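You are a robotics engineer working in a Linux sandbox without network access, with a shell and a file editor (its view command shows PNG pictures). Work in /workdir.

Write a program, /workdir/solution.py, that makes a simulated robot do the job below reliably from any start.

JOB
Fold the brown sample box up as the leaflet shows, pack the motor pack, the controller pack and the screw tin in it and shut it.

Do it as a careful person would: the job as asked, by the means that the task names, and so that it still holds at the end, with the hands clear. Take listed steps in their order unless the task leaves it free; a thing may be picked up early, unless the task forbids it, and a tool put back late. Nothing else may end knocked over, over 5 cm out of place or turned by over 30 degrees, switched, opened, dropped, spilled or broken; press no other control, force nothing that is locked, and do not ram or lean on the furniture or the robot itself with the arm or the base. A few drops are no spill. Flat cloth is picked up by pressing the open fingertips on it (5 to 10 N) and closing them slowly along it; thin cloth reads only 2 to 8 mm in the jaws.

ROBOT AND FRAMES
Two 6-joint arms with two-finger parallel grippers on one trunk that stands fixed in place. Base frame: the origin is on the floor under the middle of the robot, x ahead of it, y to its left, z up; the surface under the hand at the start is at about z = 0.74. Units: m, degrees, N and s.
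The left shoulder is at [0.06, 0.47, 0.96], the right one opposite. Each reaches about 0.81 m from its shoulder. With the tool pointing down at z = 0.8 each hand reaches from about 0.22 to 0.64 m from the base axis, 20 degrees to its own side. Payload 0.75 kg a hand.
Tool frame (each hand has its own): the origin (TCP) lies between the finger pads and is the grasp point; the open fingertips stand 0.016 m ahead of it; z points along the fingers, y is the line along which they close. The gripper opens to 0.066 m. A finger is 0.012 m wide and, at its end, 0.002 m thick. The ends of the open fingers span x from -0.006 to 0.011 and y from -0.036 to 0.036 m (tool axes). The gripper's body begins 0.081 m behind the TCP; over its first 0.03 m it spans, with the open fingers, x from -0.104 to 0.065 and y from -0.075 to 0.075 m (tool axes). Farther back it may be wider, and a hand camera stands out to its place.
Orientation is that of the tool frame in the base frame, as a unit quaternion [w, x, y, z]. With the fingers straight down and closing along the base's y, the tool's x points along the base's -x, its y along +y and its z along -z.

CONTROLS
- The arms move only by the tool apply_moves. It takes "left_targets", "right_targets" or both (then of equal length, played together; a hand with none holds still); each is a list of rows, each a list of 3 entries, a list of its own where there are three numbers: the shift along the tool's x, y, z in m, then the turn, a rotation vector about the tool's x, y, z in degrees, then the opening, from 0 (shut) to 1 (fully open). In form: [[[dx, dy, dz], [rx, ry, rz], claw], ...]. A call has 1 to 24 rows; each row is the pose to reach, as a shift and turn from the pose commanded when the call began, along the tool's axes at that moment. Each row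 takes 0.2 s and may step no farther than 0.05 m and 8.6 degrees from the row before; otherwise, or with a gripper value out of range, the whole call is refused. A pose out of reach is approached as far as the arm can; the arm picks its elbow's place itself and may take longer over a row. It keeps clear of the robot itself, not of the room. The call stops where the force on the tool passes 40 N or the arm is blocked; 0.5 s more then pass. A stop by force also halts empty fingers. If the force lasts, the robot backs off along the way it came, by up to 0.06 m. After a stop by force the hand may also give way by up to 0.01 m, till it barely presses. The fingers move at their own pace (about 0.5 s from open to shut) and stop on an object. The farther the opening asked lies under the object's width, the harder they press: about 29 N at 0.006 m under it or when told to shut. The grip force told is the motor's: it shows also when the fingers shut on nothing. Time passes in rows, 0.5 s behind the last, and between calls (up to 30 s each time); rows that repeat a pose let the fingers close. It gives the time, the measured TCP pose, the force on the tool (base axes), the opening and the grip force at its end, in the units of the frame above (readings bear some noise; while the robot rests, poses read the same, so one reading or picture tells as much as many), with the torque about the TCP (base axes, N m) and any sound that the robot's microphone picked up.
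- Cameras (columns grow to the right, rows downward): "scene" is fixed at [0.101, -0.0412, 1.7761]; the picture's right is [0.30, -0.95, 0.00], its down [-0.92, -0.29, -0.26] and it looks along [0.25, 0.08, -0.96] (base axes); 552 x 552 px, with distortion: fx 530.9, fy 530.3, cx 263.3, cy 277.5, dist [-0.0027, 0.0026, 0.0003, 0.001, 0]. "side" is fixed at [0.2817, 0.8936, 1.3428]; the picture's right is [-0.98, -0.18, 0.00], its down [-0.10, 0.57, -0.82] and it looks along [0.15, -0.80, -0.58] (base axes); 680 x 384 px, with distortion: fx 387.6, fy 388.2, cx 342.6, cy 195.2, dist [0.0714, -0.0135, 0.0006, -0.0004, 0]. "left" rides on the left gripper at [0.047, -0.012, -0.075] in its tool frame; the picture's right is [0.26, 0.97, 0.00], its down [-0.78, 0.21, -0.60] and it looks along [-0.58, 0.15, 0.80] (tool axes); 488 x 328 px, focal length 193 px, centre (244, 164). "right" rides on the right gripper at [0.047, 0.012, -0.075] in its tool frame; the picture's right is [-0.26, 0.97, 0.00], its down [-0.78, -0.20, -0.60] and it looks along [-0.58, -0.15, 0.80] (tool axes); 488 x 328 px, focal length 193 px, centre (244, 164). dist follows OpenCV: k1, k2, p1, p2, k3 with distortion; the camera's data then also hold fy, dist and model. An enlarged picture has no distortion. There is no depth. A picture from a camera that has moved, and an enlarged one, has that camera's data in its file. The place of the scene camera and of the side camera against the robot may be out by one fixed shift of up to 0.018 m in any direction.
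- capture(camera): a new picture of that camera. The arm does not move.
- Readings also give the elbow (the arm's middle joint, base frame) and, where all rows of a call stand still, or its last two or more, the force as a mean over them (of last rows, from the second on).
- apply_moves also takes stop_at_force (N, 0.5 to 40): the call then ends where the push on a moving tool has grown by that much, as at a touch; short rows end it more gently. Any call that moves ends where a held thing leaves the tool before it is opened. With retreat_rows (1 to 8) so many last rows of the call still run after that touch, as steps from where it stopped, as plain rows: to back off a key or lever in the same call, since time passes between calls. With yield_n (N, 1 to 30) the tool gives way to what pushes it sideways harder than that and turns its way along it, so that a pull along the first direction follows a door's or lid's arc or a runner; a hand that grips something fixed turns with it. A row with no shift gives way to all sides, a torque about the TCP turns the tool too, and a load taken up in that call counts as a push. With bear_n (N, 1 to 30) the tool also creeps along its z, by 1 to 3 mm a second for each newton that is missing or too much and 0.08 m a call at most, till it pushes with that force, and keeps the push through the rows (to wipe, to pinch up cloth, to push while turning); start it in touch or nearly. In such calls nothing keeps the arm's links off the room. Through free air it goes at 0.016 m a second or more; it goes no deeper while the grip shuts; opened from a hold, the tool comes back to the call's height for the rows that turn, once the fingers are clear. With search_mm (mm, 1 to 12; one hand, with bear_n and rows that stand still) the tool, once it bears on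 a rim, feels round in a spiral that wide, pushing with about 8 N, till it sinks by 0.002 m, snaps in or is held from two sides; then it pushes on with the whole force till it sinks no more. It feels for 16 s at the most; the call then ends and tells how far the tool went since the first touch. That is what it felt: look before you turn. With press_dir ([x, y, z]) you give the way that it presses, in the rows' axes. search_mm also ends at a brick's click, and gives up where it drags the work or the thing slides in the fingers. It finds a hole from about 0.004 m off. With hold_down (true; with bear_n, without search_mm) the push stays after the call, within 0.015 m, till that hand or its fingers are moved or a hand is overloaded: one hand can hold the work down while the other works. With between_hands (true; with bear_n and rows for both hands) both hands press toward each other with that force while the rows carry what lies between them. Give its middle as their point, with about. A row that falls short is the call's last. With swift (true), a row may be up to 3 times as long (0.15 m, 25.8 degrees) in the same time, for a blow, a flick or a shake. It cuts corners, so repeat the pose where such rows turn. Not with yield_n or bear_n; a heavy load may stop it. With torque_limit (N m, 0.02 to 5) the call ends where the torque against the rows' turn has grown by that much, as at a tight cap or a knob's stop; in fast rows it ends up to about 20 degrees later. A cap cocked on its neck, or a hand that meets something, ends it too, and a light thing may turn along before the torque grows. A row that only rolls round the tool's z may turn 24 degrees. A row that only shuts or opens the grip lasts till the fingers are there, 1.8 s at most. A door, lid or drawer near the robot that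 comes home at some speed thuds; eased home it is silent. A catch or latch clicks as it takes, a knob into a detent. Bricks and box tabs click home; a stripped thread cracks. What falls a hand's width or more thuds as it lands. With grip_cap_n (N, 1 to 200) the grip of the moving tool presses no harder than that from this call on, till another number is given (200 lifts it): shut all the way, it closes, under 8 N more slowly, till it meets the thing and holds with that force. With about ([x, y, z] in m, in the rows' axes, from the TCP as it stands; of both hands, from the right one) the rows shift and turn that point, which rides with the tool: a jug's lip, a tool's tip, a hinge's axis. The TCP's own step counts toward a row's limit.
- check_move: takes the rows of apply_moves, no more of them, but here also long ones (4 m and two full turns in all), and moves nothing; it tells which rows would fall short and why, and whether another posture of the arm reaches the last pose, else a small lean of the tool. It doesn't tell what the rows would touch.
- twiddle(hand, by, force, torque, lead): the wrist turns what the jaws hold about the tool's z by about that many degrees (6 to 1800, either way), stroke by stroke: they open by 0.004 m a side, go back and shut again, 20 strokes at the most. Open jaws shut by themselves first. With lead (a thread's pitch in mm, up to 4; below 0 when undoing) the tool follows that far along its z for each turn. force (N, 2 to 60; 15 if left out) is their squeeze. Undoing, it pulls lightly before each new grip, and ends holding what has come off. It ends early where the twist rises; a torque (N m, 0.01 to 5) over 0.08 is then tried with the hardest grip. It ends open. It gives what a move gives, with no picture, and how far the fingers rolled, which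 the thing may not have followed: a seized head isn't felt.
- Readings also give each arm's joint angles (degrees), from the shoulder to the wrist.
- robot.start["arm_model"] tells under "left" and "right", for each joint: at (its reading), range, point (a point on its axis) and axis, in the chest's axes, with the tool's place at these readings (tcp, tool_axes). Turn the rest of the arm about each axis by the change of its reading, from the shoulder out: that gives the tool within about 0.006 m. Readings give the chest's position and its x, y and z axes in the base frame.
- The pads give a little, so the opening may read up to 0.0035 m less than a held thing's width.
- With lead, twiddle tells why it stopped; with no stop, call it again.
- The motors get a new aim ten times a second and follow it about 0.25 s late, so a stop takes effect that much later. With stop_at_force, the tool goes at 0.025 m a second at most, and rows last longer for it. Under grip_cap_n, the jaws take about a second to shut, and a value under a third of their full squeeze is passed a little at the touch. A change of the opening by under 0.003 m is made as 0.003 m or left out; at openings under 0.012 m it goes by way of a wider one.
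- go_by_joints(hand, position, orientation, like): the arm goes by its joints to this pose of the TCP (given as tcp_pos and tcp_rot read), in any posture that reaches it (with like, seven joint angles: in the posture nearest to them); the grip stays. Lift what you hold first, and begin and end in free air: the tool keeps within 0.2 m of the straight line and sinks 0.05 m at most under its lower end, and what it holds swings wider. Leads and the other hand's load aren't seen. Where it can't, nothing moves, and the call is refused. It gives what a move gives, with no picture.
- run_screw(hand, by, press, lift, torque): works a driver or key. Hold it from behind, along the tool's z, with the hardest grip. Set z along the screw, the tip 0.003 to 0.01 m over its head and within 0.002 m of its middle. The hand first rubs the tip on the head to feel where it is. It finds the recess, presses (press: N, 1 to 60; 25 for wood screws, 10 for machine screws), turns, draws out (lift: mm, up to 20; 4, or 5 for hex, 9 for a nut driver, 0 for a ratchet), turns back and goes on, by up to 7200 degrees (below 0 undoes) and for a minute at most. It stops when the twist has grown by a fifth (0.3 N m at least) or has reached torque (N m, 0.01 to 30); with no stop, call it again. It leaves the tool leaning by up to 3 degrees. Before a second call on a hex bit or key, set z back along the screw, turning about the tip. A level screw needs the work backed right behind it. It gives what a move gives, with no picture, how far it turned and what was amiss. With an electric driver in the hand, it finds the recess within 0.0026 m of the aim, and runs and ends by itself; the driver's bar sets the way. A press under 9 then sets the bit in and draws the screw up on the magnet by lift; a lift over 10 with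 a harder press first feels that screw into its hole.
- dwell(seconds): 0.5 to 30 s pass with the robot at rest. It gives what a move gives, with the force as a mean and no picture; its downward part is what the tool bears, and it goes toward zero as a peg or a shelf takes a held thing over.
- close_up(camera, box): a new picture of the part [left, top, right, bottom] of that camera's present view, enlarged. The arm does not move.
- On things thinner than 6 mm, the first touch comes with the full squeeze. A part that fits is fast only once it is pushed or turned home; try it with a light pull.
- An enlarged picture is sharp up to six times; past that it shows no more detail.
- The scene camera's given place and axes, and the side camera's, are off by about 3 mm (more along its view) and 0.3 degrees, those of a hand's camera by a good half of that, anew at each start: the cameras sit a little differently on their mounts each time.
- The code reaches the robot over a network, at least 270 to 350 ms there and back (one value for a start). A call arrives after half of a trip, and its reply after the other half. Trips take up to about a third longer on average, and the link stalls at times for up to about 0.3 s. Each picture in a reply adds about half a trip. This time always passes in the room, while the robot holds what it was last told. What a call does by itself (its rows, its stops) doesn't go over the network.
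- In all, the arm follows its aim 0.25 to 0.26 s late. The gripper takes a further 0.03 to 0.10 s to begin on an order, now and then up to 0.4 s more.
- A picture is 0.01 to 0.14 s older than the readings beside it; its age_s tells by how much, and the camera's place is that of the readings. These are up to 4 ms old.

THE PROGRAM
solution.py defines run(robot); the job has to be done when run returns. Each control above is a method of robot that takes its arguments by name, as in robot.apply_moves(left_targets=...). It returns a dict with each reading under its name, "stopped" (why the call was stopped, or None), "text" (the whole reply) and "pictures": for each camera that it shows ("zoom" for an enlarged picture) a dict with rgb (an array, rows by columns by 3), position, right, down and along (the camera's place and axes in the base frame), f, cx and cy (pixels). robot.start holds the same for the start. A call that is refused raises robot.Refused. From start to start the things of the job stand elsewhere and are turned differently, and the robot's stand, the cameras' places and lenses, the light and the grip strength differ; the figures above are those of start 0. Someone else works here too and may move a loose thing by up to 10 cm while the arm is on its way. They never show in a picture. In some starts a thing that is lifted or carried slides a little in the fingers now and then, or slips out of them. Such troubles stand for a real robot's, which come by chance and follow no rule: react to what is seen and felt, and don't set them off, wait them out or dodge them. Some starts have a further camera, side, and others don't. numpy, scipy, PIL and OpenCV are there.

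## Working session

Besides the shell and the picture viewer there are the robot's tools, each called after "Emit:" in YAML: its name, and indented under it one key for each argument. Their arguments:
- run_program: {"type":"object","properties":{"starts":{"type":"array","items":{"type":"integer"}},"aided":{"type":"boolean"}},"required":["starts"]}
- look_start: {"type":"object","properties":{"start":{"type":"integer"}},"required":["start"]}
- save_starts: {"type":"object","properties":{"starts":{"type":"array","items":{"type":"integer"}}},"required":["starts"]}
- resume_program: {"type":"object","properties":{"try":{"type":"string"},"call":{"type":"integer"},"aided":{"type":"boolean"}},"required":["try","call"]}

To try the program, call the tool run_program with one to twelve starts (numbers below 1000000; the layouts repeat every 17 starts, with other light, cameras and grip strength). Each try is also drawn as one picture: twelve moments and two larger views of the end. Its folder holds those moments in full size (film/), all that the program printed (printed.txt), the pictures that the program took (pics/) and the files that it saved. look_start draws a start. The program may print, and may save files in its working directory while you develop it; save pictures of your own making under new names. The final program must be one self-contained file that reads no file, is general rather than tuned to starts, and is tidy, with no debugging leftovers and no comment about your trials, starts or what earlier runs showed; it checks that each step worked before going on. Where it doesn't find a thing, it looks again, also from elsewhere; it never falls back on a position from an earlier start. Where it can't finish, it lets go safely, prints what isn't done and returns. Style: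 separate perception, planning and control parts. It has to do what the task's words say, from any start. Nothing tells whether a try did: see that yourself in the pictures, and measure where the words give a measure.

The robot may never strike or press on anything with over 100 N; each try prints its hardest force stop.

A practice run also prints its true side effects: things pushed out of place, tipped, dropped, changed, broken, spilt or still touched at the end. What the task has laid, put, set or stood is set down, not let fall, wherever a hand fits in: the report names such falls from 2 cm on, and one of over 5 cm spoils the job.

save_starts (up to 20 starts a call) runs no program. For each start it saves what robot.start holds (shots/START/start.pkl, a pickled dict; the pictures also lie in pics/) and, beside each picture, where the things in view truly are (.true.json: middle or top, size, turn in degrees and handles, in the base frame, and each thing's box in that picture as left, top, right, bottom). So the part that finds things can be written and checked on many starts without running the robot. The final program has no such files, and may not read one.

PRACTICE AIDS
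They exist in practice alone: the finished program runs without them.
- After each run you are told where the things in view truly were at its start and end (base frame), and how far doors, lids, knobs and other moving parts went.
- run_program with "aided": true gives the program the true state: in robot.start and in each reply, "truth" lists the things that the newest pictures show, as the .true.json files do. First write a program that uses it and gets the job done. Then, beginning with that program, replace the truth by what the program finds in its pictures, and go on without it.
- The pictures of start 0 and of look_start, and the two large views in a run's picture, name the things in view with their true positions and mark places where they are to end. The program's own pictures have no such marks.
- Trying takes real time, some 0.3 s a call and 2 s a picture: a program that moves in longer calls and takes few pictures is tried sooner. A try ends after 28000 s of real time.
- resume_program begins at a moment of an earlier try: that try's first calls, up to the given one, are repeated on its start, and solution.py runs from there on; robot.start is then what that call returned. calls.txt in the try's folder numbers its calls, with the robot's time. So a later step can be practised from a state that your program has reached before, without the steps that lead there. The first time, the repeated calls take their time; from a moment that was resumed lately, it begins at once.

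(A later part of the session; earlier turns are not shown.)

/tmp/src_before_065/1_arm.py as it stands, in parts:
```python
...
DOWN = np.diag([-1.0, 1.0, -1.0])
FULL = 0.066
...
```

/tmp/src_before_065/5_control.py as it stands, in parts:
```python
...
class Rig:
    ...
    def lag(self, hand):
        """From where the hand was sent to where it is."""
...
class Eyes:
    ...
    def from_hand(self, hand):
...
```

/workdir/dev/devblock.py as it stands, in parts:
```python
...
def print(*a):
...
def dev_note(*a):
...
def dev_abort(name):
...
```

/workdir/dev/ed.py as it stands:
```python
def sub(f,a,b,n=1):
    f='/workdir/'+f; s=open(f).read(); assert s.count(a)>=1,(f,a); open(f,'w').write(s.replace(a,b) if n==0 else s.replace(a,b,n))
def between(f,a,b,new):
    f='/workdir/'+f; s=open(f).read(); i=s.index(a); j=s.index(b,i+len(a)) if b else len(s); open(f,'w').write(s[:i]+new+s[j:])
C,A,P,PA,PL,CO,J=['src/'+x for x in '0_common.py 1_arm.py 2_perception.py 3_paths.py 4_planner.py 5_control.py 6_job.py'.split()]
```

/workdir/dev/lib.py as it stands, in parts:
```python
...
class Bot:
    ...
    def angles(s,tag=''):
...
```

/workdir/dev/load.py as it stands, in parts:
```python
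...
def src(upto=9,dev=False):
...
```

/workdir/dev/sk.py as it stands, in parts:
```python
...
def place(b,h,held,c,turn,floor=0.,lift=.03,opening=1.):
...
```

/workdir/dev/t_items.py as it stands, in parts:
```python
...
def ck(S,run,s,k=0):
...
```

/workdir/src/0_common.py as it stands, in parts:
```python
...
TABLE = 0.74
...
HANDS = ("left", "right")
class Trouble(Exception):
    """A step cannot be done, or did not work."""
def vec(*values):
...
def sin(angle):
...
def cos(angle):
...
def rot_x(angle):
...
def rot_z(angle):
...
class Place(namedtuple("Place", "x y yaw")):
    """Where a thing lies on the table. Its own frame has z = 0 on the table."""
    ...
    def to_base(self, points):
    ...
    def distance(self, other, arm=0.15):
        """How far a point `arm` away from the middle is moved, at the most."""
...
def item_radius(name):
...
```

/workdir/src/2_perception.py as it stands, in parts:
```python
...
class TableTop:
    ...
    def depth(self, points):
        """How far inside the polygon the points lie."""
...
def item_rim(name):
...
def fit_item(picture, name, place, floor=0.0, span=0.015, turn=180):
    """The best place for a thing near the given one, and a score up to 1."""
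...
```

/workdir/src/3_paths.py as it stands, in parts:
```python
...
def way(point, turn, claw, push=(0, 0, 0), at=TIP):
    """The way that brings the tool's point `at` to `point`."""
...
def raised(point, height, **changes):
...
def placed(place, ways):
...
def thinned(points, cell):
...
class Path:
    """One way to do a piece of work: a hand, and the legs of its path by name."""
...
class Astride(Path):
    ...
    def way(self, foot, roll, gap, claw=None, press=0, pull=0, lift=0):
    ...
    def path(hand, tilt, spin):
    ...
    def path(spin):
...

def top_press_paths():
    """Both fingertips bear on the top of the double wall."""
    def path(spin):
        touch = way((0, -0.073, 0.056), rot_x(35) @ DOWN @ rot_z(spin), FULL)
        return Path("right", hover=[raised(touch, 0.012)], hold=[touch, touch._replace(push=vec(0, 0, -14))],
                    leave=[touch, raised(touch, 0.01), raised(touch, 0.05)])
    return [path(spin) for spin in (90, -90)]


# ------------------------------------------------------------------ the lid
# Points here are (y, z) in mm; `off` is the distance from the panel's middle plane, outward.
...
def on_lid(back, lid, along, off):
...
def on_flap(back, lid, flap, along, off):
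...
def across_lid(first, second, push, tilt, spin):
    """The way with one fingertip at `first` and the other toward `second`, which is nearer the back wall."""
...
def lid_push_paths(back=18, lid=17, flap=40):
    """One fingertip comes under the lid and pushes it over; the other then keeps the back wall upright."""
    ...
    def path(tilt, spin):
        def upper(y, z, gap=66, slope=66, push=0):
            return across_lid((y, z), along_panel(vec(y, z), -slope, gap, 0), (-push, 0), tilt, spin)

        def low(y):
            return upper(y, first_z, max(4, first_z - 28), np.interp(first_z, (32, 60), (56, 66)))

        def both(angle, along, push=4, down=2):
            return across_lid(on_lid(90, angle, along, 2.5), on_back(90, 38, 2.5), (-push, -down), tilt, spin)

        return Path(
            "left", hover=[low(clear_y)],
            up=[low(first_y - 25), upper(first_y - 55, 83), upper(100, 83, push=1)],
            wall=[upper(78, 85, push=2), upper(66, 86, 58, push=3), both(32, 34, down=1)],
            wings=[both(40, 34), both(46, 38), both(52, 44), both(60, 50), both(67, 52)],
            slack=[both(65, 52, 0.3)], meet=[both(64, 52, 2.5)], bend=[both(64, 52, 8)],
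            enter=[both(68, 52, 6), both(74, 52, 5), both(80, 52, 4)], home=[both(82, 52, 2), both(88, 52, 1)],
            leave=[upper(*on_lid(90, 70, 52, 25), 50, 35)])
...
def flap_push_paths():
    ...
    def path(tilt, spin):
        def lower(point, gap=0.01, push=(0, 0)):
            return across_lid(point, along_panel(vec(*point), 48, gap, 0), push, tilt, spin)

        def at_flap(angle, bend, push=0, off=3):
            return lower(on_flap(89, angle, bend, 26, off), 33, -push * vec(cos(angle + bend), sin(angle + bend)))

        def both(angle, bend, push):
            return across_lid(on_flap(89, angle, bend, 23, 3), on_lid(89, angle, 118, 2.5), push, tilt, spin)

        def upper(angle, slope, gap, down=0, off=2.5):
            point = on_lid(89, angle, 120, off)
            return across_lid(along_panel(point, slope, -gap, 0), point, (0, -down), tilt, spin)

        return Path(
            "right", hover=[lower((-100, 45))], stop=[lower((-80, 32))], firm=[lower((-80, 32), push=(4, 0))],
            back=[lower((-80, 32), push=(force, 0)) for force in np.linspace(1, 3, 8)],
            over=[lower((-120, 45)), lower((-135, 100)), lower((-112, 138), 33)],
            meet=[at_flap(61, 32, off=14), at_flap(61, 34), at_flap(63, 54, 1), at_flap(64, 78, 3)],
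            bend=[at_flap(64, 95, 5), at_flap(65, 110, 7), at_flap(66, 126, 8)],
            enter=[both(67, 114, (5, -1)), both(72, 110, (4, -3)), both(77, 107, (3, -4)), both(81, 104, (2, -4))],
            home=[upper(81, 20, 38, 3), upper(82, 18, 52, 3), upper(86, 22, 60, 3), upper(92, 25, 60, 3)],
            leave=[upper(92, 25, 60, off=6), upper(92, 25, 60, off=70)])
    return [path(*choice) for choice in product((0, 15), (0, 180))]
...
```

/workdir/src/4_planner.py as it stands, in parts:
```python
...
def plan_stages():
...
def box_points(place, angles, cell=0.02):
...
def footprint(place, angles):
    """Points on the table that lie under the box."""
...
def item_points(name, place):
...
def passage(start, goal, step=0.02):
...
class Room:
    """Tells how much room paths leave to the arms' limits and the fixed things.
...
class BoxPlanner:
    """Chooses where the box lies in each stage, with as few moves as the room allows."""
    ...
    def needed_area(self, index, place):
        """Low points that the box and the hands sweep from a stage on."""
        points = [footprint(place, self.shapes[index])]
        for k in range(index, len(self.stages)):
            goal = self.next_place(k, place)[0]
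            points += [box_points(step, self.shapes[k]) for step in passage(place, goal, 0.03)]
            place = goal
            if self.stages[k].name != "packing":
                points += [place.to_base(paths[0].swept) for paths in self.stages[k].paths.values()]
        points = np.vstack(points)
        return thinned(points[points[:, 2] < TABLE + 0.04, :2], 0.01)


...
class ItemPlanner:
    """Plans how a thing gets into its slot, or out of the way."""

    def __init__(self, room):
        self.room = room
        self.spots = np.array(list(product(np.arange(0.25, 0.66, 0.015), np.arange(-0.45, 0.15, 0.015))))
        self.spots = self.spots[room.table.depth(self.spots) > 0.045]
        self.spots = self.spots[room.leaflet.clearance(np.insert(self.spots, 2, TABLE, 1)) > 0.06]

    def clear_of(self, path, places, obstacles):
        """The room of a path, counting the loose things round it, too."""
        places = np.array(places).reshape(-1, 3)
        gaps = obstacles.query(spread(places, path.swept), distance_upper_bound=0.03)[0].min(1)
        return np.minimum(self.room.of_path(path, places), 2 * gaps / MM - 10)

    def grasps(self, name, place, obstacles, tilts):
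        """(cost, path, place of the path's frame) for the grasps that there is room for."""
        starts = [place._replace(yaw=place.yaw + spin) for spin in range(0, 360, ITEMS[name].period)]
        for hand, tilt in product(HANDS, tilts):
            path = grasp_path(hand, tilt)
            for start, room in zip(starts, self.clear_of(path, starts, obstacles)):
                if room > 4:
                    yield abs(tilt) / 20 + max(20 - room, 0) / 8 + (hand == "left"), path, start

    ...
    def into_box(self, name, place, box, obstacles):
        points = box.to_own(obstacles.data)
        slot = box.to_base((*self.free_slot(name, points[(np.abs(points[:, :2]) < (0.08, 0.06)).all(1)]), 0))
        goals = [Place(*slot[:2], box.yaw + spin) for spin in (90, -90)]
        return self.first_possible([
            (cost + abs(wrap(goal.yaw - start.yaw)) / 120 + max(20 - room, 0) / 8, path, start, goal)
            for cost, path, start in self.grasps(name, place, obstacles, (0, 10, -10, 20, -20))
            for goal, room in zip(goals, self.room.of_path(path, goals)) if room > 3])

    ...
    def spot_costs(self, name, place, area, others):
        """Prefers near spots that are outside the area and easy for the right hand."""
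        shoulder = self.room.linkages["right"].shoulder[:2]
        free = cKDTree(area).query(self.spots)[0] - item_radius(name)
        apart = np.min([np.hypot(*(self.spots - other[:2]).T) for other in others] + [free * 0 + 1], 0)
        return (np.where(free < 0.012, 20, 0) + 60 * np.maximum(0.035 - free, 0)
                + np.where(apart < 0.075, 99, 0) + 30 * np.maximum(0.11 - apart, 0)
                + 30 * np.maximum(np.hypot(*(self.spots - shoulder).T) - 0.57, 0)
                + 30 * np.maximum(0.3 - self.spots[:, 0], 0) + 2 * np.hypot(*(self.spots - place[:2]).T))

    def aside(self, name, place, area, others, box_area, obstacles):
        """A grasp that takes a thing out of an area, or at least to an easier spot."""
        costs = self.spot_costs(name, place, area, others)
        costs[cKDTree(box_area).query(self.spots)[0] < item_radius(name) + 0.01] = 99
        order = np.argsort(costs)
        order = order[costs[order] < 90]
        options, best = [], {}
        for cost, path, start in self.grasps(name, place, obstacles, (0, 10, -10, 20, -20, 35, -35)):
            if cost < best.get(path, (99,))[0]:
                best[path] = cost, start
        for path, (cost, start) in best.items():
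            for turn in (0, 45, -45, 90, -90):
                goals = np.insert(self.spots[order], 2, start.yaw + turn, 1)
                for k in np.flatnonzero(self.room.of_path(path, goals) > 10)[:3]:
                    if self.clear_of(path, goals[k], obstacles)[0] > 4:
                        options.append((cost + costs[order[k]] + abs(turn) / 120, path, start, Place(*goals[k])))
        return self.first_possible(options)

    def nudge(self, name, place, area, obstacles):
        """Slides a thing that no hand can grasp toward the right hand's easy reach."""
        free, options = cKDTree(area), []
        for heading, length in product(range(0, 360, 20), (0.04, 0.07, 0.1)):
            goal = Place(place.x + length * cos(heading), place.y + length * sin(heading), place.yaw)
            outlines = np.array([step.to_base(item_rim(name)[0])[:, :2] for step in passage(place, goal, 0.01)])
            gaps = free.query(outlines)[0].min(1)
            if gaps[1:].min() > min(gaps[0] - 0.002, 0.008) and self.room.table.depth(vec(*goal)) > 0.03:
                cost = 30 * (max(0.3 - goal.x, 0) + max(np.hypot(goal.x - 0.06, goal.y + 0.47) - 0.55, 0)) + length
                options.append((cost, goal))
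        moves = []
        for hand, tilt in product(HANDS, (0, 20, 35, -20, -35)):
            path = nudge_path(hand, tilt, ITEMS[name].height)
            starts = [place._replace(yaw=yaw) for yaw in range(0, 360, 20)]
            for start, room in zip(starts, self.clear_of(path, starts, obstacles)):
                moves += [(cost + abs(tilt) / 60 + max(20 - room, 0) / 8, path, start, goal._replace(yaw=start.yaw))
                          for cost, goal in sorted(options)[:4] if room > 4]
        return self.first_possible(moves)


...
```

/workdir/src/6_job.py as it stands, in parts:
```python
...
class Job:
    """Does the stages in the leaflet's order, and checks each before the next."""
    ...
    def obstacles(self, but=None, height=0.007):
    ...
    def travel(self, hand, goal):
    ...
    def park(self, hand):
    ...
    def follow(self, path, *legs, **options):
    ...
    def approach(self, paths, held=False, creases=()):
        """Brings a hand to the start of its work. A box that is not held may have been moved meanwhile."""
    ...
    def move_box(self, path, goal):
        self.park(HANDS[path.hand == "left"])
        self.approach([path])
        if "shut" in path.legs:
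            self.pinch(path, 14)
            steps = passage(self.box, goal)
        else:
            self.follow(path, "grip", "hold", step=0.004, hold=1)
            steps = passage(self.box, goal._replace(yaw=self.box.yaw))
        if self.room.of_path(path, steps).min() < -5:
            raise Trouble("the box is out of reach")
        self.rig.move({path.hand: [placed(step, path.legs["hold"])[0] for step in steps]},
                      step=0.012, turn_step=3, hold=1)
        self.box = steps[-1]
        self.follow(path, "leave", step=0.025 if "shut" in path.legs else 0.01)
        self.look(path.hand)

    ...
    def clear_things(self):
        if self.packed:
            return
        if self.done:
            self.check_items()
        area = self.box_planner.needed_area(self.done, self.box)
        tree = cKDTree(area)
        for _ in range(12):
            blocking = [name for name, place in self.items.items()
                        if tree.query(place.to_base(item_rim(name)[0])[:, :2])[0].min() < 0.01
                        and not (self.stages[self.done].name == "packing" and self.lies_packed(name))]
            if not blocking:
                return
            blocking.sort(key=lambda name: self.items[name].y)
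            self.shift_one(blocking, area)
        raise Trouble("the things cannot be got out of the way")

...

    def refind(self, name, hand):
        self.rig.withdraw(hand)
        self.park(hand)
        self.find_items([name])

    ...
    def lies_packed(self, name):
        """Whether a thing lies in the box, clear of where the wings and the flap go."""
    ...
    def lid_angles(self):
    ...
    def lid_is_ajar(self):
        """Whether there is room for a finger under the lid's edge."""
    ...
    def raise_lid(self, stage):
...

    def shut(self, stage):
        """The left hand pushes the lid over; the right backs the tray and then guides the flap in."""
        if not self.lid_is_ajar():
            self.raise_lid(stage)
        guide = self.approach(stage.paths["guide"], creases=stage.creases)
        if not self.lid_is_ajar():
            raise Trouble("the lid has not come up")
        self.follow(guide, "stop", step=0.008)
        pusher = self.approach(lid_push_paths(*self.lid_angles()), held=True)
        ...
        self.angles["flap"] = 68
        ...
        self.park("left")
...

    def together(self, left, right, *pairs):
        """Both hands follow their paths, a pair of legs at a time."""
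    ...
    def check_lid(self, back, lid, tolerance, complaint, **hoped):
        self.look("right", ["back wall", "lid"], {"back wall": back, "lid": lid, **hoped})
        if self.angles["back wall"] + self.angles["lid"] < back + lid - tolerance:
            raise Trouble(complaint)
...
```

```bash
cd /workdir; grep -E "STAGE|ITEMS|reach|carried|laid|check " runs/065_start8/log.txt | cut -c1-220 | head -50; ls -d runs/*_start8; grep -E "STAGE (far side|packing|lid)|ITEMS|carried|laid|END" runs/063_start8/log.txt | cut -c1-220 | head -30; grep -h "ITEMS" -m1 runs/06[45]_start*/log.txt | cut -c1-220
```

```text
48 ITEMS [('scr', array([ 0.558, -0.002,  0.   ]), array([ 3., -0.])), ('mot', array([ 0.349, -0.057,  3.5  ]), array([ 2., -0.])), ('con', array([ 0.209, -0.047, 91.5  ]), array([ 3., -2.]))]
48 STAGE far side clock 118.0 real 164 cpu 16
51 reach motor pack 0.8386 [ 0.    -0.001  0.   ]
55 carried motor pack 0.0509 True 0.0509
58 laid motor pack 0.8299 [-0.001  -0.0005  1.    ]
99 STAGE near side clock 225.1 real 371 cpu 18
100 check screw tin 0.8904
142 STAGE back ears clock 310.5 real 536 cpu 19
169 STAGE front ears clock 374.6 real 673 cpu 21
171 check screw tin 0.8455
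206 STAGE front wall clock 453.8 real 830 cpu 22
256 STAGE ears tucked clock 574.0 real 1101 cpu 23
280 STAGE near wing clock 626.5 real 1203 cpu 24
282 check screw tin 0.8844
325 STAGE far wing clock 720.4 real 1378 cpu 26
357 STAGE flap clock 789.6 real 1516 cpu 27
388 STAGE packing clock 849.9 real 1646 cpu 28
391 check screw tin 0.8891
394 reach motor pack 0.8302 [ 0.0005  0.     -1.    ]
398 carried motor pack 0.0509 True 0.0509
401 laid motor pack 0.7185 [-0.006 -0.003  0.   ]
406 reach controller pack 0.393 [0.001 0.003 0.   ]
422 ITEMS [('scr', array([ 0.558, -0.002,  0.   ]), array([ 3., -0.])), ('mot', array([  0.31 ,  -0.057, -10.184]), array([ 3., -3.])), ('con', array([  0.208,  -0.047, -89.   ]), array([ 2., -2.]))]
427 reach controller pack 0.4374 [0.002  0.0035 1.    ]
434 ITEMS [('scr', array([ 0.558, -0.002,  0.   ]), array([ 3., -0.])), ('mot', array([  0.31 ,  -0.057, -10.184]), array([ 3., -3.])), ('con', array([  0.224,  -0.013, -88.   ]), array([2., 0.]))]
438 reach controller pack 0.3724 [ 0.003   0.0015 -2.5   ]
442 ITEMS [('scr', array([ 0.558, -0.002,  0.   ]), array([ 3., -0.])), ('mot', array([  0.31 ,  -0.057, -10.184]), array([ 3., -3.])), ('con', array([  0.224,  -0.013, -88.   ]), array([2., 0.]))]
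446 reach controller pack 0.4301 [ 0.002  0.002 -1.   ]
453 ITEMS [('scr', array([ 0.558, -0.002,  0.   ]), array([ 3., -0.])), ('mot', array([  0.31 ,  -0.057, -10.184]), array([ 3., -3.])), ('con', array([  0.228,   0.021, -89.   ]), array([ 2., -1.]))]
457 reach controller pack 0.56 [0.002  0.0025 1.    ]
464 ITEMS [('scr', array([ 0.558, -0.002,  0.   ]), array([ 3., -0.])), ('mot', array([  0.31 ,  -0.057, -10.184]), array([ 3., -3.])), ('con', array([  0.231,   0.057, -90.   ]), array([ 2., -1.]))]
468 reach controller pack 0.6726 [0.001  0.0025 0.    ]
475 ITEMS [('scr', array([ 0.558, -0.002,  0.   ]), array([ 3., -0.])), ('mot', array([  0.31 ,  -0.057, -10.184]), array([ 3., -3.])), ('con', array([  0.227,   0.018, -91.   ]), array([ 2., -1.]))]
479 reach controller pack 0.5022 [0.0015 0.002  1.    ]
486 ITEMS [('scr', array([ 0.558, -0.002,  0.   ]), array([ 3., -0.])), ('mot', array([  0.31 ,  -0.057, -10.184]), array([ 3., -3.])), ('con', array([  0.23 ,   0.054, -90.5  ]), array([ 2., -1.]))]
490 reach controller pack 0.6961 [0.001 0.003 0.   ]
497 ITEMS [('scr', array([ 0.558, -0.002,  0.   ]), array([ 3., -0.])), ('mot', array([  0.31 ,  -0.057, -10.184]), array([ 3., -3.])), ('con', array([  0.226,   0.014, -91.   ]), array([ 2., -1.]))]
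501 reach controller pack 0.5475 [0.002 0.003 1.5  ]
508 ITEMS [('scr', array([ 0.558, -0.002,  0.   ]), array([ 3., -0.])), ('mot', array([  0.31 ,  -0.057, -10.184]), array([ 3., -3.])), ('con', array([  0.23 ,   0.049, -92.5  ]), array([ 2., -1.]))]
511 check screw tin 0.8829
511 check motor pack 0.7035
511 check controller pack 0.772
515 reach controller pack 0.6636 [0.0015 0.003  1.    ]
522 ITEMS [('scr', array([ 0.558, -0.002,  0.   ]), array([ 3., -0.])), ('mot', array([  0.309,  -0.056, -10.184]), array([ 2., -2.])), ('con', array([  0.225,   0.01 , -91.5  ]), array([ 2., -1.]))]
526 reach controller pack 0.5558 [ 0.001   0.0025 -1.    ]
533 ITEMS [('scr', array([ 0.558, -0.002,  0.   ]), array([ 3., -0.])), ('mot', array([  0.309,  -0.056, -10.184]), array([ 2., -2.])), ('con', array([ 0.231,  0.046, 87.5  ]), array([ 2., -1.]))]
537 reach controller pack 0.6519 [0.0015 0.003  0.    ]
544 ITEMS [('scr', array([ 0.558, -0.002,  0.   ]), array([ 3., -0.])), ('mot', array([  0.309,  -0.056, -10.184]), array([ 2., -2.])), ('con', array([  0.227,   0.007, -91.5  ]), array([ 2., -1.]))]
548 reach controller pack 0.5182 [0.0015 0.003  0.    ]
555 ITEMS [('scr', array([ 0.558, -0.002,  0.   ]), array([ 3., -0.])), ('mot', array([  0.309,  -0.056, -10.184]), array([ 2., -2.])), ('con', array([ 0.231,  0.042, 87.5  ]), array([ 2., -2.]))]
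runs/055_start8
runs/057_start8
runs/062_start8
runs/063_start8
runs/065_start8
48 ITEMS [('scr', array([ 0.558, -0.002,  0.   ]), array([ 3., -0.])), ('mot', array([ 0.349, -0.057,  3.5  ]), array([ 2., -0.])), ('con', array([  0.209,  -0.047, -88.5  ]), array([ 3., -2.]))]
48 STAGE far side clock 114.9 real 140 cpu 12
55 carried motor pack 0.0509 True 0.0509
58 laid motor pack 0.8314 [0. 0. 1.]
146 carried screw tin 0.0406 True 0.0406
149 laid screw tin 0.863 [0.0035 0.0035 0.    ]
384 STAGE packing clock 838.7 real 1676 cpu 22
394 carried motor pack 0.0509 True 0.0509
397 laid motor pack 0.7536 [-0.005  -0.0015  0.    ]
409 ITEMS [('scr', array([ 0.569, -0.16 ,  0.   ]), array([ 2., -1.])), ('mot', array([ 0.325, -0.027,  6.931]), array([ 2., -1.])), ('con', array([ 0.238, -0.062, 91.5  ]), array([ 2., -0.]))]
420 ITEMS [('scr', array([ 0.569, -0.16 ,  0.   ]), array([ 2., -1.])), ('mot', array([ 0.325, -0.027,  6.931]), array([ 0., -0.])), ('con', array([ 0.256, -0.16 , 91.   ]), array([ 3., -1.]))]
427 carried controller pack 0.0368 True 0.0368
430 laid controller pack 0.6618 [-0.002  0.     1.   ]
437 carried screw tin 0.041 True 0.041
440 laid screw tin 0.9077 [-0.0055  0.001   0.    ]
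443 STAGE lid clock 980.9 real 1880 cpu 25
506 END 11 FW=89 WT=92 IW=87 BW=88 lid=93 flap=87 FS=90 FFE=90 FBE=89 fw_=96 NS=90 NFE=90 NBE=89 nw_=95 clock 1101 real 2165 cpu 29
36 ITEMS [('scr', array([ 0.639, -0.076,  0.   ]), array([5., 1.])), ('mot', array([  0.47 ,  -0.167, -45.   ]), array([4., 2.])), ('con', array([ 0.309, -0.257, -4.   ]), array([3., 3.]))]
36 ITEMS [('scr', array([0.541, 0.053, 0.   ]), array([ 1., -1.])), ('mot', array([ 0.289, -0.169, -7.5  ]), array([1., 0.])), ('con', array([ 0.613, -0.119, 64.   ]), array([ 0., -3.]))]
36 ITEMS [('scr', array([ 0.429, -0.073,  0.   ]), array([9., 1.])), ('con', array([ 0.512, -0.061, 16.   ]), array([ 9., -0.])), ('mot', array([0.559, 0.062, 4.   ]), array([ 7., -2.]))]
36 ITEMS [('scr', array([ 0.532, -0.007,  0.   ]), array([0., 4.])), ('con', array([  0.499,  -0.104, -15.   ]), array([2., 4.])), ('mot', array([ 0.509, -0.206, 18.   ]), array([4., 3.]))]
36 ITEMS [('scr', array([ 0.399, -0.091,  0.   ]), array([-1., -9.])), ('con', array([ 0.226, -0.008, 14.5  ]), array([-3., -5.])), ('mot', array([ 0.308, -0.152, 22.5  ]), array([-4., -8.]))]
36 ITEMS [('scr', array([ 0.284, -0.148,  0.   ]), array([6., 3.])), ('con', array([ 0.468, -0.288, 41.5  ]), array([7., 4.])), ('mot', array([ 0.586, -0.168, 19.   ]), array([5., 5.]))]
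36 ITEMS [('scr', array([ 0.489, -0.09 ,  0.   ]), array([ 0., -2.])), ('mot', array([ 0.4  , -0.056, 25.   ]), array([ 1., -2.])), ('con', array([ 0.314, -0.184, 31.   ]), array([ 0., -2.]))]
36 ITEMS [('scr', array([ 0.37 , -0.157,  0.   ]), array([ 2., -4.])), ('mot', array([  0.277,  -0.169, -13.5  ]), array([ 1., -3.])), ('con', array([ 0.525, -0.102, 29.   ]), array([ 2., -5.]))]
36 ITEMS [('scr', array([0.524, 0.092, 0.   ]), array([5., 3.])), ('mot', array([  0.496,  -0.018, -13.5  ]), array([7., 4.])), ('con', array([ 0.28 , -0.027, 42.5  ]), array([6., 1.]))]
36 ITEMS [('scr', array([ 0.355, -0.112,  0.   ]), array([-2., -1.])), ('mot', array([  0.484,  -0.169, -47.5  ]), array([-2., -2.])), ('con', array([  0.267,  -0.089, -41.   ]), array([-1., -1.]))]
36 ITEMS [('scr', array([ 0.473, -0.184,  0.   ]), array([5., 0.])), ('con', array([  0.319,  -0.201, -85.   ]), array([5., 1.])), ('mot', array([ 0.37 , -0.085, -7.5  ]), array([5., 0.]))]
36 ITEMS [('scr', array([ 0.388, -0.086,  0.   ]), array([3., 3.])), ('con', array([  0.535,  -0.238, -76.   ]), array([7., 3.])), ('mot', array([  0.361,  -0.245, -31.5  ]), array([6., 2.]))]
36 ITEMS [('scr', array([0.541, 0.053, 0.   ]), array([ 1., -1.])), ('mot', array([ 0.29 , -0.169, -7.5  ]), array([2., 0.])), ('con', array([ 0.614, -0.118, 64.   ]), array([ 1., -2.]))]
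36 ITEMS [('scr', array([ 0.621, -0.12 ,  0.   ]), array([8., 1.])), ('con', array([ 0.419, -0.09 , 44.   ]), array([10., -0.])), ('mot', array([  0.494,  -0.183, -16.   ]), array([11.,  3.]))]
36 ITEMS [('mot', array([ 0.408, -0.128, 13.5  ]), array([ 3., -2.])), ('scr', array([ 0.232, -0.12 ,  0.   ]), array([ 2., -1.])), ('con', array([ 0.543,  0.065, 11.   ]), array([ 1., -2.]))]
36 ITEMS [('scr', array([ 0.429, -0.073,  0.   ]), array([9., 1.])), ('con', array([ 0.511, -0.061, 16.   ]), array([ 8., -0.])), ('mot', array([0.558, 0.063, 5.   ]), array([ 6., -1.]))]
36 ITEMS [('scr', array([ 0.532, -0.007,  0.   ]), array([0., 4.])), ('con', array([  0.499,  -0.104, -15.   ]), array([2., 4.])), ('mot', array([ 0.509, -0.206, 18.   ]), array([4., 3.]))]
36 ITEMS [('scr', array([ 0.489, -0.09 ,  0.   ]), array([ 0., -2.])), ('mot', array([ 0.4  , -0.056, 25.   ]), array([ 1., -2.])), ('con', array([ 0.315, -0.184, 31.   ]), array([ 1., -2.]))]
37 ITEMS [('scr', array([ 0.237, -0.074,  0.   ]), array([ 8., -1.])), ('mot', array([ 0.557, -0.14 , 12.5  ]), array([6., 1.])), ('con', array([ 0.392, -0.208, -7.5  ]), array([ 7., -0.]))]
36 ITEMS [('scr', array([ 0.37 , -0.157,  0.   ]), array([ 2., -4.])), ('mot', array([  0.278,  -0.169, -12.5  ]), array([ 2., -3.])), ('con', array([ 0.525, -0.103, 29.   ]), array([ 2., -6.]))]
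36 ITEMS [('scr', array([0.524, 0.093, 0.   ]), array([5., 4.])), ('mot', array([  0.496,  -0.018, -13.5  ]), array([7., 4.])), ('con', array([ 0.28 , -0.026, 42.5  ]), array([6., 2.]))]
36 ITEMS [('scr', array([ 0.482, -0.113,  0.   ]), array([6., 0.])), ('mot', array([  0.377,  -0.113, -20.   ]), array([7., 0.])), ('con', array([  0.266,  -0.217, -51.5  ]), array([8., 1.]))]
48 ITEMS [('scr', array([ 0.558, -0.002,  0.   ]), array([ 3., -0.])), ('mot', array([ 0.349, -0.057,  3.5  ]), array([ 2., -0.])), ('con', array([ 0.209, -0.047, 91.5  ]), array([ 3., -2.]))]
36 ITEMS [('scr', array([ 0.387, -0.086,  0.   ]), array([2., 3.])), ('con', array([  0.534,  -0.238, -76.   ]), array([6., 3.])), ('mot', array([  0.361,  -0.245, -31.5  ]), array([6., 2.]))]
```

```bash
cd /workdir; cat dev/t_items.py dev/load.py; grep -n "STAND_\|class Leaflet" -A1 src/2_perception.py | head -30; ls start0/pics; ls shots | head -50 | tr '\n' ' '
```

```text
import sys,re; sys.path.insert(0,'/workdir/dev')
from load import *
def ck(S,run,s,k=0):
    import builtins; builtins._DEVG=S.__dict__
    return pickle.load(open(glob.glob(f'/workdir/runs/{run}*_start{s}/check{k}.pkl')[0],'rb'))
def hand_pics(S,run,s,word):
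    """hand pictures taken for log lines 'reach'/'laid', with true camera place"""
    d=glob.glob(f'/workdir/runs/{run}*_start{s}')[0]; K=ck(S,run,s)
    calls=[l.split()[-1] for l in open(d+'/calls.txt')]; fs=[f for f in sorted(glob.glob(d+'/pics/*.png')) if '/000_' not in f]
    for l in open(d+'/log.txt'):
        m=re.match(r'(\d+) (reach|laid) (\w+ \w+) ([\d.]+)',l)
        if m and re.search(word,m.group(3)):
            n=int(m.group(1)); f=fs[sum(c in('capture','close_up') for c in calls[:n])-1]; hand='left' if 'left' in f else 'right'
            data=pic(f); p=S.Picture(data,K['whites'][hand]); arm=K['arms'][hand]
            c0=pickle.load(open('/workdir/shots/0/start.pkl','rb')); w,x,y,z=c0[hand+'_tcp_rot']; R0=S.Rotation.from_quat([x,y,z,w]).as_matrix(); q=S.Picture(c0['pictures'][hand],np.ones(3))
            R=p.axes.T@q.axes@R0; t=p.position-R@(R0.T@(q.position-c0[hand+'_tcp_pos']))
            j=arm.linkage.solve(t,R)[0]; p=p.moved(arm.misalignment.camera_error(j,p.position)); p.file=f; p.tcp=arm.linkage.pose(arm.misalignment.true_joints(j))
            yield n,m.group(2),m.group(3),float(m.group(4)),p,K
if __name__=='__main__':
    import cv2
    S=src(5); ims=[]
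    for s in (9,0,1,2,4,11):
        for n,w,name,sc,p,K in hand_pics(S,'057',s,'tin'):
            if sc>.6 or w!='reach': continue
            tcp,R=p.tcp; c=tcp+R@S.TIP; pl=S.Place(c[0],c[1],0); score,fit=S.fit_item(p,name,pl,span=.02)
            mid=p.project(fit.to_base((0,0,.01))); z=2.6; M=np.array([[z,0,150-z*mid[0]],[0,z,150-z*mid[1]]])
            im=cv2.warpAffine(np.clip(p.colour*150,0,255).astype(np.uint8),M,(300,300),flags=cv2.INTER_CUBIC)
            rim=S.item_rim(name)[0]
            for col,pts in (((255,0,0),rim),((0,255,0),rim*(1,1,0))):
                for q in (p.project(fit.to_base(pts))-.5)@M[:,:2].T+M[:,2]: cv2.circle(im,(int(q[0]),int(q[1])),1,col,-1)
            print(s,n,sc,round(score,2),(np.subtract(fit,pl)*1000).round()); ims.append(im); break
    sheet(ims,6)
import glob,json,pickle,numpy as np,sys,types
from PIL import Image
np.set_printoptions(precision=4,suppress=True,linewidth=200)
def src(upto=9,dev=False):
    m=types.ModuleType('S'); sys.modules['S']=m
    for f in sorted(glob.glob('/workdir/src/[0-9]*.py')):
        if int(f.split('/')[-1][0])<=upto: exec(compile(open(f).read(),f,'exec'),m.__dict__)
    return m
def pic(f):
    c=json.load(open(f[:-4]+'.json')); c={k:(np.array(v) if isinstance(v,list) else v) for k,v in c.items()}
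    c['rgb']=np.array(Image.open(f).convert('RGB')); return c
def truth(i):
    T={}
    for f in glob.glob(f'/workdir/shots/{i}/pics/*.true.json'):
        for t in json.load(open(f))['things']: T[t['name']]=t
    return T
def sheet(ims,cols,out='/workdir/v/m.png',w=None):
    import cv2
    ims=[np.dstack([i]*3) if i.ndim==2 else i for i in ims]
    if w: ims=[cv2.resize(i,(w,int(i.shape[0]*w/i.shape[1])),interpolation=cv2.INTER_AREA if w<i.shape[1] else cv2.INTER_CUBIC) for i in ims]
    h=max(i.shape[0] for i in ims); W=max(i.shape[1] for i in ims); o=np.zeros((h*-(-len(ims)//cols),W*cols,3),np.uint8)
    for k,i in enumerate(ims): o[k//cols*h:k//cols*h+i.shape[0],k%cols*W:k%cols*W+i.shape[1]]=np.clip(i,0,255)
    Image.fromarray(o).save(out)
74:        for height in (STAND_UNDER, STAND_TOP):
75-            share = (height - points[..., 2]) / (self.position[2] - points[..., 2] + 1e-9)
--
77:            inside &= (crossing > STAND_FRONT) | (share > 1) | (share < 0)
78-        return inside
--
153:class Leaflet(Place):
154-    """The middle of the leaflet's foot; it leans back along its own x."""
000_left.json
000_left.png
000_right.json
000_right.png
000_scene.json
000_scene.png
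000_side.json
000_side.png
0 1 10 11 12 13 14 15 16 2 3 4 5 6 7 8 9 
```

```bash
cd /workdir; sed -n 1,30p src/1_arm.py | head -50; grep -n "STAND" src/1_arm.py src/0_common.py | head; cat > dev/t_awk.py <<'E'
import sys,time; sys.path.insert(0,'/workdir/dev')
from t_items import *
S=src(6)
for n in dir(S): pass
def job(run,s,k):
    K=ck(S,run,s,k); j=S.Job.__new__(S.Job); vars(j).update(K['own']); j.stages=S.plan_stages()
    j.room=S.Room({h:a.linkage for h,a in K['arms'].items()},K['table'],K['leaflet']); j.item_planner=S.ItemPlanner(j.room); return j
if __name__=='__main__':
    for k in (0,9):
        j=job('065',8,k); print(j.box,j.items)
        name='controller pack'; t=time.time()
        g=list(j.item_planner.grasps(name,j.items[name],j.obstacles(name),(0,10,-10,20,-20,35,-35))); print(len(g),time.time()-t)
        for c,p,st in g: print(round(c,2),p.hand,st)
        for y in np.arange(0.1,-0.3,-0.03):
            print('%.2f'%y,' '.join('%2d'%len(list(j.item_planner.grasps(name,S.Place(x,y,91),j.obstacles(name),(0,10,-10,20,-20,35,-35)))) for x in np.arange(0.18,0.3,0.01)))
E
python3 dev/t_awk.py
```

```text
# Tool frame: fingers straight down, closing along the base's y.
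DOWN = np.diag([-1.0, 1.0, -1.0])
FULL = 0.066
TIP = vec(0.002, 0, 0.016)
# The robot's stand overhangs the table's near edge: its front, underside and top.
STAND_FRONT, STAND_UNDER, STAND_TOP = 0.187, 0.795, 0.86


class Linkage:
    """Closed-form kinematics of one arm. Joint angles count alike for both arms."""

    MOVING = [0, 1, 3, 4, 5, 6]
    TOOL = np.array([[0.0, 0, 1], [0, 1, 0], [-1, 0, 0]])
    LEAST_BEND = 6

    def __init__(self, start, hand):
        model = start["arm_model"][hand]
        points = np.array(model["point"]) + start["chest position"]
        self.signs = vec(-1, 1, 1, -1, 1, -1) if hand == "left" else np.ones(6)
        self.limits = np.array(model["range"])[self.MOVING]
        self.limits[4, 0] = self.LEAST_BEND
        self.shoulder = points[1]
        upper = points[3] - points[1]
        self.upper = np.linalg.norm(upper)
        self.fore = np.linalg.norm(points[5] - points[3])
        self.hand = np.linalg.norm(vec(*model["tcp"]) + start["chest position"] - points[5])
        out = rot_z(self.from_readings(model["at"])[0])[:, 0]
        self.crook = atan(upper @ out, upper[2]) - model["at"][1]

    def from_readings(self, readings):
src/1_arm.py:6:STAND_FRONT, STAND_UNDER, STAND_TOP = 0.187, 0.795, 0.86
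Place(x=np.float64(0.3546126404684926), y=np.float64(0.16415652460748326), yaw=np.float64(9.270299286479709)) {'screw tin': Place(x=np.float64(0.5575000000000004), y=np.float64(-0.002499999999999557), yaw=0), 'motor pack': Place(x=np.float64(0.3490000000000002), y=np.float64(-0.05749999999999961), yaw=np.float64(3.5)), 'controller pack': Place(x=np.float64(0.20900000000000005), y=np.float64(-0.0469999999999996), yaw=np.float64(91.5))}
0 0.00877523422241211
0.10  0  0  0  0  0  0  0  0 20 20 20 20
0.07  0  0  0  0  0  0  0  0 22 22 22 22
0.04  0  0  0  0  0  0  0  0 22 22 22 22
0.01  0  0  0  0  0  0  0  0 24 24 23 22
-0.02  0  0  0  0  0  0  0  0 22 22 14 12
-0.05  0  0  0  0  0  0  0  0 24 23  0  0
-0.08  0  0  0  0  0  0  0  0 22 22  3  0
-0.11  0  0  0  0  0  0  0  0 20 20 20 20
-0.14  0  0  0  0  0  0  0  0 18 18 18 18
-0.17  0  0  0  0  0  0  0  0 16 16 16 16
-0.20  0  0  0  0  0  0  0  0 16 15 14 14
-0.23  0  0  0  0  0  0  0  0 14 14 14 14
-0.26  0  0  0  0  0  0  0  0 14 14 14 14
-0.29  0  0  0  0  0  0  0  0  4 12 14 14
Place(x=np.float64(0.34636586452763557), y=np.float64(-0.08560065342522047), yaw=np.float64(-10.320723527998165)) {'screw tin': Place(x=np.float64(0.5575000000000004), y=np.float64(-0.002499999999999557), yaw=0), 'motor pack': Place(x=np.float64(0.5790000000000003), y=np.float64(-0.27049999999999985), yaw=np.float64(4.5)), 'controller pack': Place(x=np.float64(0.20900000000000005), y=np.float64(-0.0469999999999996), yaw=np.float64(91.5))}
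0 0.015111446380615234
0.10  0  0  0  0  0  0  0  0 16 16 16 18
0.07  0  0  0  0  0  0  0  0 22 20 20 18
0.04  0  0  0  0  0  0  0  0 21 21 19 20
0.01  0  0  0  0  0  0  0  0 22 10 13 22
-0.02  0  0  0  0  0  0  0  0 20 10  7 21
-0.05  0  0  0  0  0  0  0  0 22 19 19 18
-0.08  0  0  0  0  0  0  0  0 22 22 22 21
-0.11  0  0  0  0  0  0  0  0 16 14 14 14
-0.14  0  0  0  0  0  0  0  0 11 18  4  1
-0.17  0  0  0  0  0  0  0  0 10 12 14 10
-0.20  0  0  0  0  0  0  0  0 12 12 12 13
-0.23  0  0  0  0  0  0  0  0 14 13 13 13
-0.26  0  0  0  0  0  0  0  0 12 12 12 12
-0.29  0  0  0  0  0  0  0  0  4 11 13 14
```

```bash
cd /workdir; cp -r src /tmp/src_before_066; cat > /tmp/e.py <<'E'
import sys; sys.path.insert(0,'dev')
from ed import *
# lid entry
sub(PA,'''        def both(angle, bend, push):
            return across_lid(on_flap(89, angle, bend, 23, 3), on_lid(89, angle, 118, 2.5), push, tilt, spin)
''','''        def both(angle, bend, along, push):
            return across_lid(on_flap(89, angle, bend, along, 3), on_lid(89, angle, 118, 2.5), push, tilt, spin)
''')
sub(PA,'''enter=[both(67, 114, (5, -1)), both(72, 110, (4, -3)), both(77, 107, (3, -4)), both(81, 104, (2, -4))],
            home=[upper(81, 20, 38, 3), upper(82, 18, 52, 3), upper(86, 22, 60, 3), upper(92, 25, 60, 3)],
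            leave=[upper(92, 25, 60, off=6), upper(92, 25, 60, off=70)])''',
'''enter=[both(67, 114, 23, (5, -1)), both(72, 110, 22, (4.5, -3)), both(76, 107, 19, (4, -4)),
                   both(79, 105, 16, (2, -4))],
            home=[upper(79, 18, 40, 3), upper(81, 15, 54, 3), upper(86, 20, 60, 3), upper(92, 25, 60, 4)],
            leave=[upper(92, 25, 60, off=6), upper(92, 25, 60, off=70)])''')
sub(PA,'''enter=[both(68, 52, 6), both(74, 52, 5), both(80, 52, 4)], home=[both(82, 52, 2), both(88, 52, 1)],''',
'''enter=[both(68, 52, 6), both(73, 52, 5), both(78, 52, 4)], home=[both(80, 52, 2), both(88, 52, 1)],''')
between(PA,'def top_press_paths():','# ------------------------------------------------------------------ the lid','''def top_press_paths(y=-0.073, z=0.056, force=14):
    """Both fingertips bear on the box from above: on the top of the double wall, unless told otherwise."""
    def path(spin):
        touch = way((0, y, z), rot_x(35) @ DOWN @ rot_z(spin), FULL)
        return Path("right", hover=[raised(touch, 0.012)], hold=[touch, touch._replace(push=vec(0, 0, -force))],
                    leave=[touch, raised(touch, 0.01), raised(touch, 0.05)])
    return [path(spin) for spin in (90, -90)]


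''')
between(J,'    def shut(self, stage):','    def together(','''    def lid_slope(self):
        """180 when the lid is shut. From about 165 on, its flap is down behind the front wall."""
        return self.angles["back wall"] + self.angles["lid"]

    def shut(self, stage):
        if self.lid_slope() < 165:
            self.lead_lid_in(stage)
        for _ in range(3):
            self.park("left")
            self.check_lid(88, 92, 15, "the lid does not stay down", flap=88)
            if self.lid_slope() >= 177:
                return
            presser = self.approach(top_press_paths(-0.05, 0.05, 7), held=True)
            self.follow(presser, "hold", step=0.004, hold=2)
            self.follow(presser, "leave", step=0.012)
        self.check_lid(88, 92, 5, "the lid is not right down", flap=88)

    def lead_lid_in(self, stage):
        """The left hand pushes the lid over; the right backs the tray and then guides the flap in."""
        if not self.lid_is_ajar():
            self.raise_lid(stage)
        guide = self.approach(stage.paths["guide"], creases=stage.creases)
        if not self.lid_is_ajar():
            raise Trouble("the lid has not come up")
        self.follow(guide, "stop", step=0.008)
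        pusher = self.approach(lid_push_paths(*self.lid_angles()), held=True)
        self.together(pusher, guide, ("up", None), ("wall", "back"), ("wings", "firm"), ("slack", "stop"), (None, "over"))
        self.check_lid(90, 61, 12, "the lid has not come over")
        self.angles["flap"] = 68
        self.together(pusher, guide, ("meet", "meet"), ("bend", "bend"))
        dev_abort("flap")  # DEV
        self.together(pusher, guide, ("enter", "enter"))
        if self.rig.lag("right")[2] > 0.014:
            raise Trouble("the flap does not go down behind the front wall")
        self.together(pusher, guide, ("home", "home"), ("leave", None), (None, "leave"))

''')
sub(J,'''        if self.angles["back wall"] + self.angles["lid"] < back + lid - tolerance:''','''        if self.lid_slope() < back + lid - tolerance:''')
# things that could not be grasped later on
sub(PL,'''        """Low points that the box and the hands sweep from a stage on."""''','''        """Low points that the box and the hands sweep from a stage on, and the box's points while it is packed."""''')
sub(PL,'''        points = [footprint(place, self.shapes[index])]
        for k in range''','''        points, packing = [footprint(place, self.shapes[index])], None
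        for k in range''')
sub(PL,'''            if self.stages[k].name != "packing":
                points += [place.to_base(paths[0].swept) for paths in self.stages[k].paths.values()]
        points = np.vstack(points)
        return thinned(points[points[:, 2] < TABLE + 0.04, :2], 0.01)''','''            if self.stages[k].name == "packing":
                packing = box_points(place, self.shapes[k], 0.008)
            else:
                points += [place.to_base(paths[0].swept) for paths in self.stages[k].paths.values()]
        points = np.vstack(points)
        return thinned(points[points[:, 2] < TABLE + 0.04, :2], 0.01), packing[packing[:, 2] > TABLE + 0.007]''')
sub(PL,'''    """Plans how a thing gets into its slot, or out of the way."""

''','''    """Plans how a thing gets into its slot, or out of the way."""

    TILTS = (0, 10, -10, 20, -20, 35, -35)

''')
sub(PL,'''TABLE, 1)) > 0.06]
''','''TABLE, 1)) > 0.06]
        reach = np.hypot(*(self.spots - room.linkages["right"].shoulder[:2]).T)
        self.awkward = np.maximum(reach - 0.57, 0) + np.maximum(0.3 - self.spots[:, 0], 0)
''')
sub(PL,'''    def grasps(self, name, place, obstacles, tilts):''','''    def grasps(self, name, place, obstacles, tilts=TILTS):''')
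sub(PL,'''obstacles, (0, 10, -10, 20, -20))''','''obstacles, self.TILTS[:5])''')
sub(PL,'''obstacles, (0, 10, -10, 20, -20, 35, -35)):''','''obstacles):''')
sub(PL,'''        shoulder = self.room.linkages["right"].shoulder[:2]
''','')
sub(PL,'''                + 30 * np.maximum(np.hypot(*(self.spots - shoulder).T) - 0.57, 0)
                + 30 * np.maximum(0.3 - self.spots[:, 0], 0) + 2 * np.hypot(*(self.spots - place[:2]).T))''','''                + 30 * self.awkward + 2 * np.hypot(*(self.spots - place[:2]).T))''')
between(PL,'    def nudge(self','        moves = []','''    def nudge(self, name, place, area, obstacles):
        """Slides a thing that no hand can grasp toward the nearest spot where that is easy."""
        free, options = cKDTree(area), []
        easy = cKDTree(self.spots[(self.awkward == 0) & (free.query(self.spots)[0] > item_radius(name) + 0.025)])
        for heading, length in product(range(0, 360, 10), (0.03, 0.05, 0.08, 0.11, 0.15)):
            goal = Place(place.x + length * cos(heading), place.y + length * sin(heading), place.yaw)
            outlines = np.array([step.to_base(item_rim(name)[0])[:, :2] for step in passage(place, goal, 0.01)])
            gaps, left = free.query(outlines)[0].min(1), easy.query(goal[:2])[0]
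            if (gaps[1:].min() > min(gaps[0] - 0.002, 0.008) and self.room.table.depth(vec(*goal)) > 0.03
                    and left < max(easy.query(place[:2])[0] - 0.01, 0.012)):
                options.append((30 * left + 2 * length, goal))
''')
sub(PL,'sorted(options)[:4] if room > 4]','sorted(options)[:8] if room > 4]')
between(J,'        area = self.box_planner.needed_area','            if not blocking','''        area, walls = self.box_planner.needed_area(self.done, self.box)
        swept, walls = cKDTree(area), cKDTree(walls)

        def blocks(name, place):
            """Whether a thing is in the way, or where the box is going to keep the hands from it."""
            if self.stages[self.done].name == "packing" and self.lies_packed(name):
                return False
            return (swept.query(place.to_base(item_rim(name)[0])[:, :2])[0].min() < 0.01
                    or not any(self.item_planner.grasps(name, place, walls)))

        for _ in range(12):
            blocking = [name for name, place in self.items.items() if blocks(name, place)]
''')
between(J,'        self.park(HANDS[path.hand == "left"])\n        self.travel(path.hand, placed(steps[0], path.legs["hover"])[0])','    def refind(','''        self.park(HANDS[path.hand == "left"])
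        known = self.items[name]
        for enough in (0.4, 0.25):
            self.travel(path.hand, placed(steps[0], path.legs["hover"])[0])
            score, seen = fit_item(self.eyes.from_hand(path.hand), name, known, turn=15)
            dev_note("reach", name, score, np.subtract(seen, known))  # DEV
            if score >= enough:
                change, shares = np.subtract(seen, known), np.linspace(1, 0, len(steps))
                return [Place(*(step + share * change)) for step, share in zip(steps, shares)]
            self.refind(name, path.hand)
            if self.items[name].distance(known, 0) > 0.005:
                break
        return None

''')
E
python3 /tmp/e.py && cat > dev/t_awk2.py <<'E'
from t_awk import *
import glob
for s in range(17):
    run=[r for r in ('065','064','063') if glob.glob(f'/workdir/runs/{r}_start{s}/check0.pkl')][0]
    j=job(run,s,0); j.box_planner=S.BoxPlanner(j.room,j.stages)
    area,walls=j.box_planner.needed_area(0,j.box); sw,w=S.cKDTree(area),S.cKDTree(walls); out=[]
    for n,p in j.items.items():
        a=sw.query(p.to_base(S.item_rim(n)[0])[:,:2])[0].min()<0.01; b=not any(j.item_planner.grasps(n,p,w))
        out.append(f"{n[:3]} {np.round(p,2)} {'A' if a else ''}{'G' if b else ''}")
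    print(s,*out,sep=' | ',flush=True)
for k in (0,9):
    j=job('065',8,k); n='controller pack'
    for it in range(6):
        if any(j.item_planner.grasps(n,j.items[n],j.obstacles(n))): print('graspable'); break
        taken=np.vstack([S.footprint(j.box,j.angles)[:,:2]]+[S.item_points(o,p)[:,:2] for o,p in j.items.items() if o!=n])
        t=j.item_planner.nudge(n,j.items[n],taken,j.obstacles(n))
        if not t: print('none'); break
        print(k,t.path.hand,np.round(t.steps[0],3),np.round(t.steps[-1],3)); j.items[n]=t.steps[-1]._replace(yaw=j.items[n].yaw)
E
cd dev && time python3 t_awk2.py
```

```text
0 | scr [ 0.64 -0.08  0.  ]  | mot [  0.47  -0.17 -45.  ] A | con [ 0.31 -0.26 -4.  ] 
1 | scr [0.54 0.05 0.  ]  | mot [ 0.29 -0.17 -7.5 ] A | con [ 0.61 -0.12 64.  ] 
2 | scr [ 0.24 -0.07  0.  ]  | mot [ 0.56 -0.14 12.5 ]  | con [ 0.39 -0.21 -7.5 ] A
3 | scr [ 0.37 -0.16  0.  ] A | mot [  0.28  -0.17 -12.5 ] A | con [ 0.52 -0.1  29.  ] A
4 | scr [0.52 0.09 0.  ] A | mot [  0.5   -0.02 -13.5 ] A | con [ 0.28 -0.03 42.5 ] A
5 | scr [ 0.48 -0.11  0.  ] A | mot [  0.38  -0.11 -20.  ] A | con [  0.27  -0.22 -51.5 ] A
6 | scr [ 0.36 -0.11  0.  ] A | mot [  0.48  -0.17 -47.5 ] A | con [  0.27  -0.09 -41.  ] A
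7 | scr [ 0.47 -0.18  0.  ] A | con [  0.32  -0.2  -85.  ] A | mot [ 0.37 -0.08 -7.5 ] A
8 | scr [ 0.56 -0.    0.  ]  | mot [ 0.35 -0.06  3.5 ] A | con [ 0.21 -0.05 91.5 ] G
9 | scr [ 0.39 -0.09  0.  ] A | con [  0.53  -0.24 -76.  ]  | mot [  0.36  -0.25 -31.5 ] A
10 | scr [ 0.62 -0.12  0.  ]  | con [ 0.42 -0.09 44.  ] A | mot [  0.49  -0.18 -16.  ] A
11 | mot [ 0.41 -0.13 13.5 ] A | scr [ 0.23 -0.12  0.  ]  | con [ 0.54  0.07 11.  ] A
12 | scr [ 0.43 -0.07  0.  ] A | con [ 0.51 -0.06 16.  ] A | mot [0.56 0.06 5.  ] A
13 | scr [ 0.53 -0.01  0.  ]  | con [  0.5  -0.1 -15. ] A | mot [ 0.51 -0.21 18.  ] A
14 | scr [ 0.4  -0.09  0.  ] A | con [ 0.23 -0.01 14.5 ] A | mot [ 0.31 -0.15 22.5 ] A
15 | scr [ 0.28 -0.15  0.  ] A | con [ 0.47 -0.29 41.5 ] A | mot [ 0.59 -0.17 19.  ] 
16 | scr [ 0.49 -0.09  0.  ] A | mot [ 0.4  -0.06 25.  ] A | con [ 0.31 -0.18 31.  ] A
0 right [  0.209  -0.047 180.   ] [  0.305  -0.162 180.   ]
graspable
9 left [  0.209  -0.047 180.   ] [  0.214  -0.077 180.   ]
none
real	0m33.415s
user	0m29.587s
sys	0m3.673s
```

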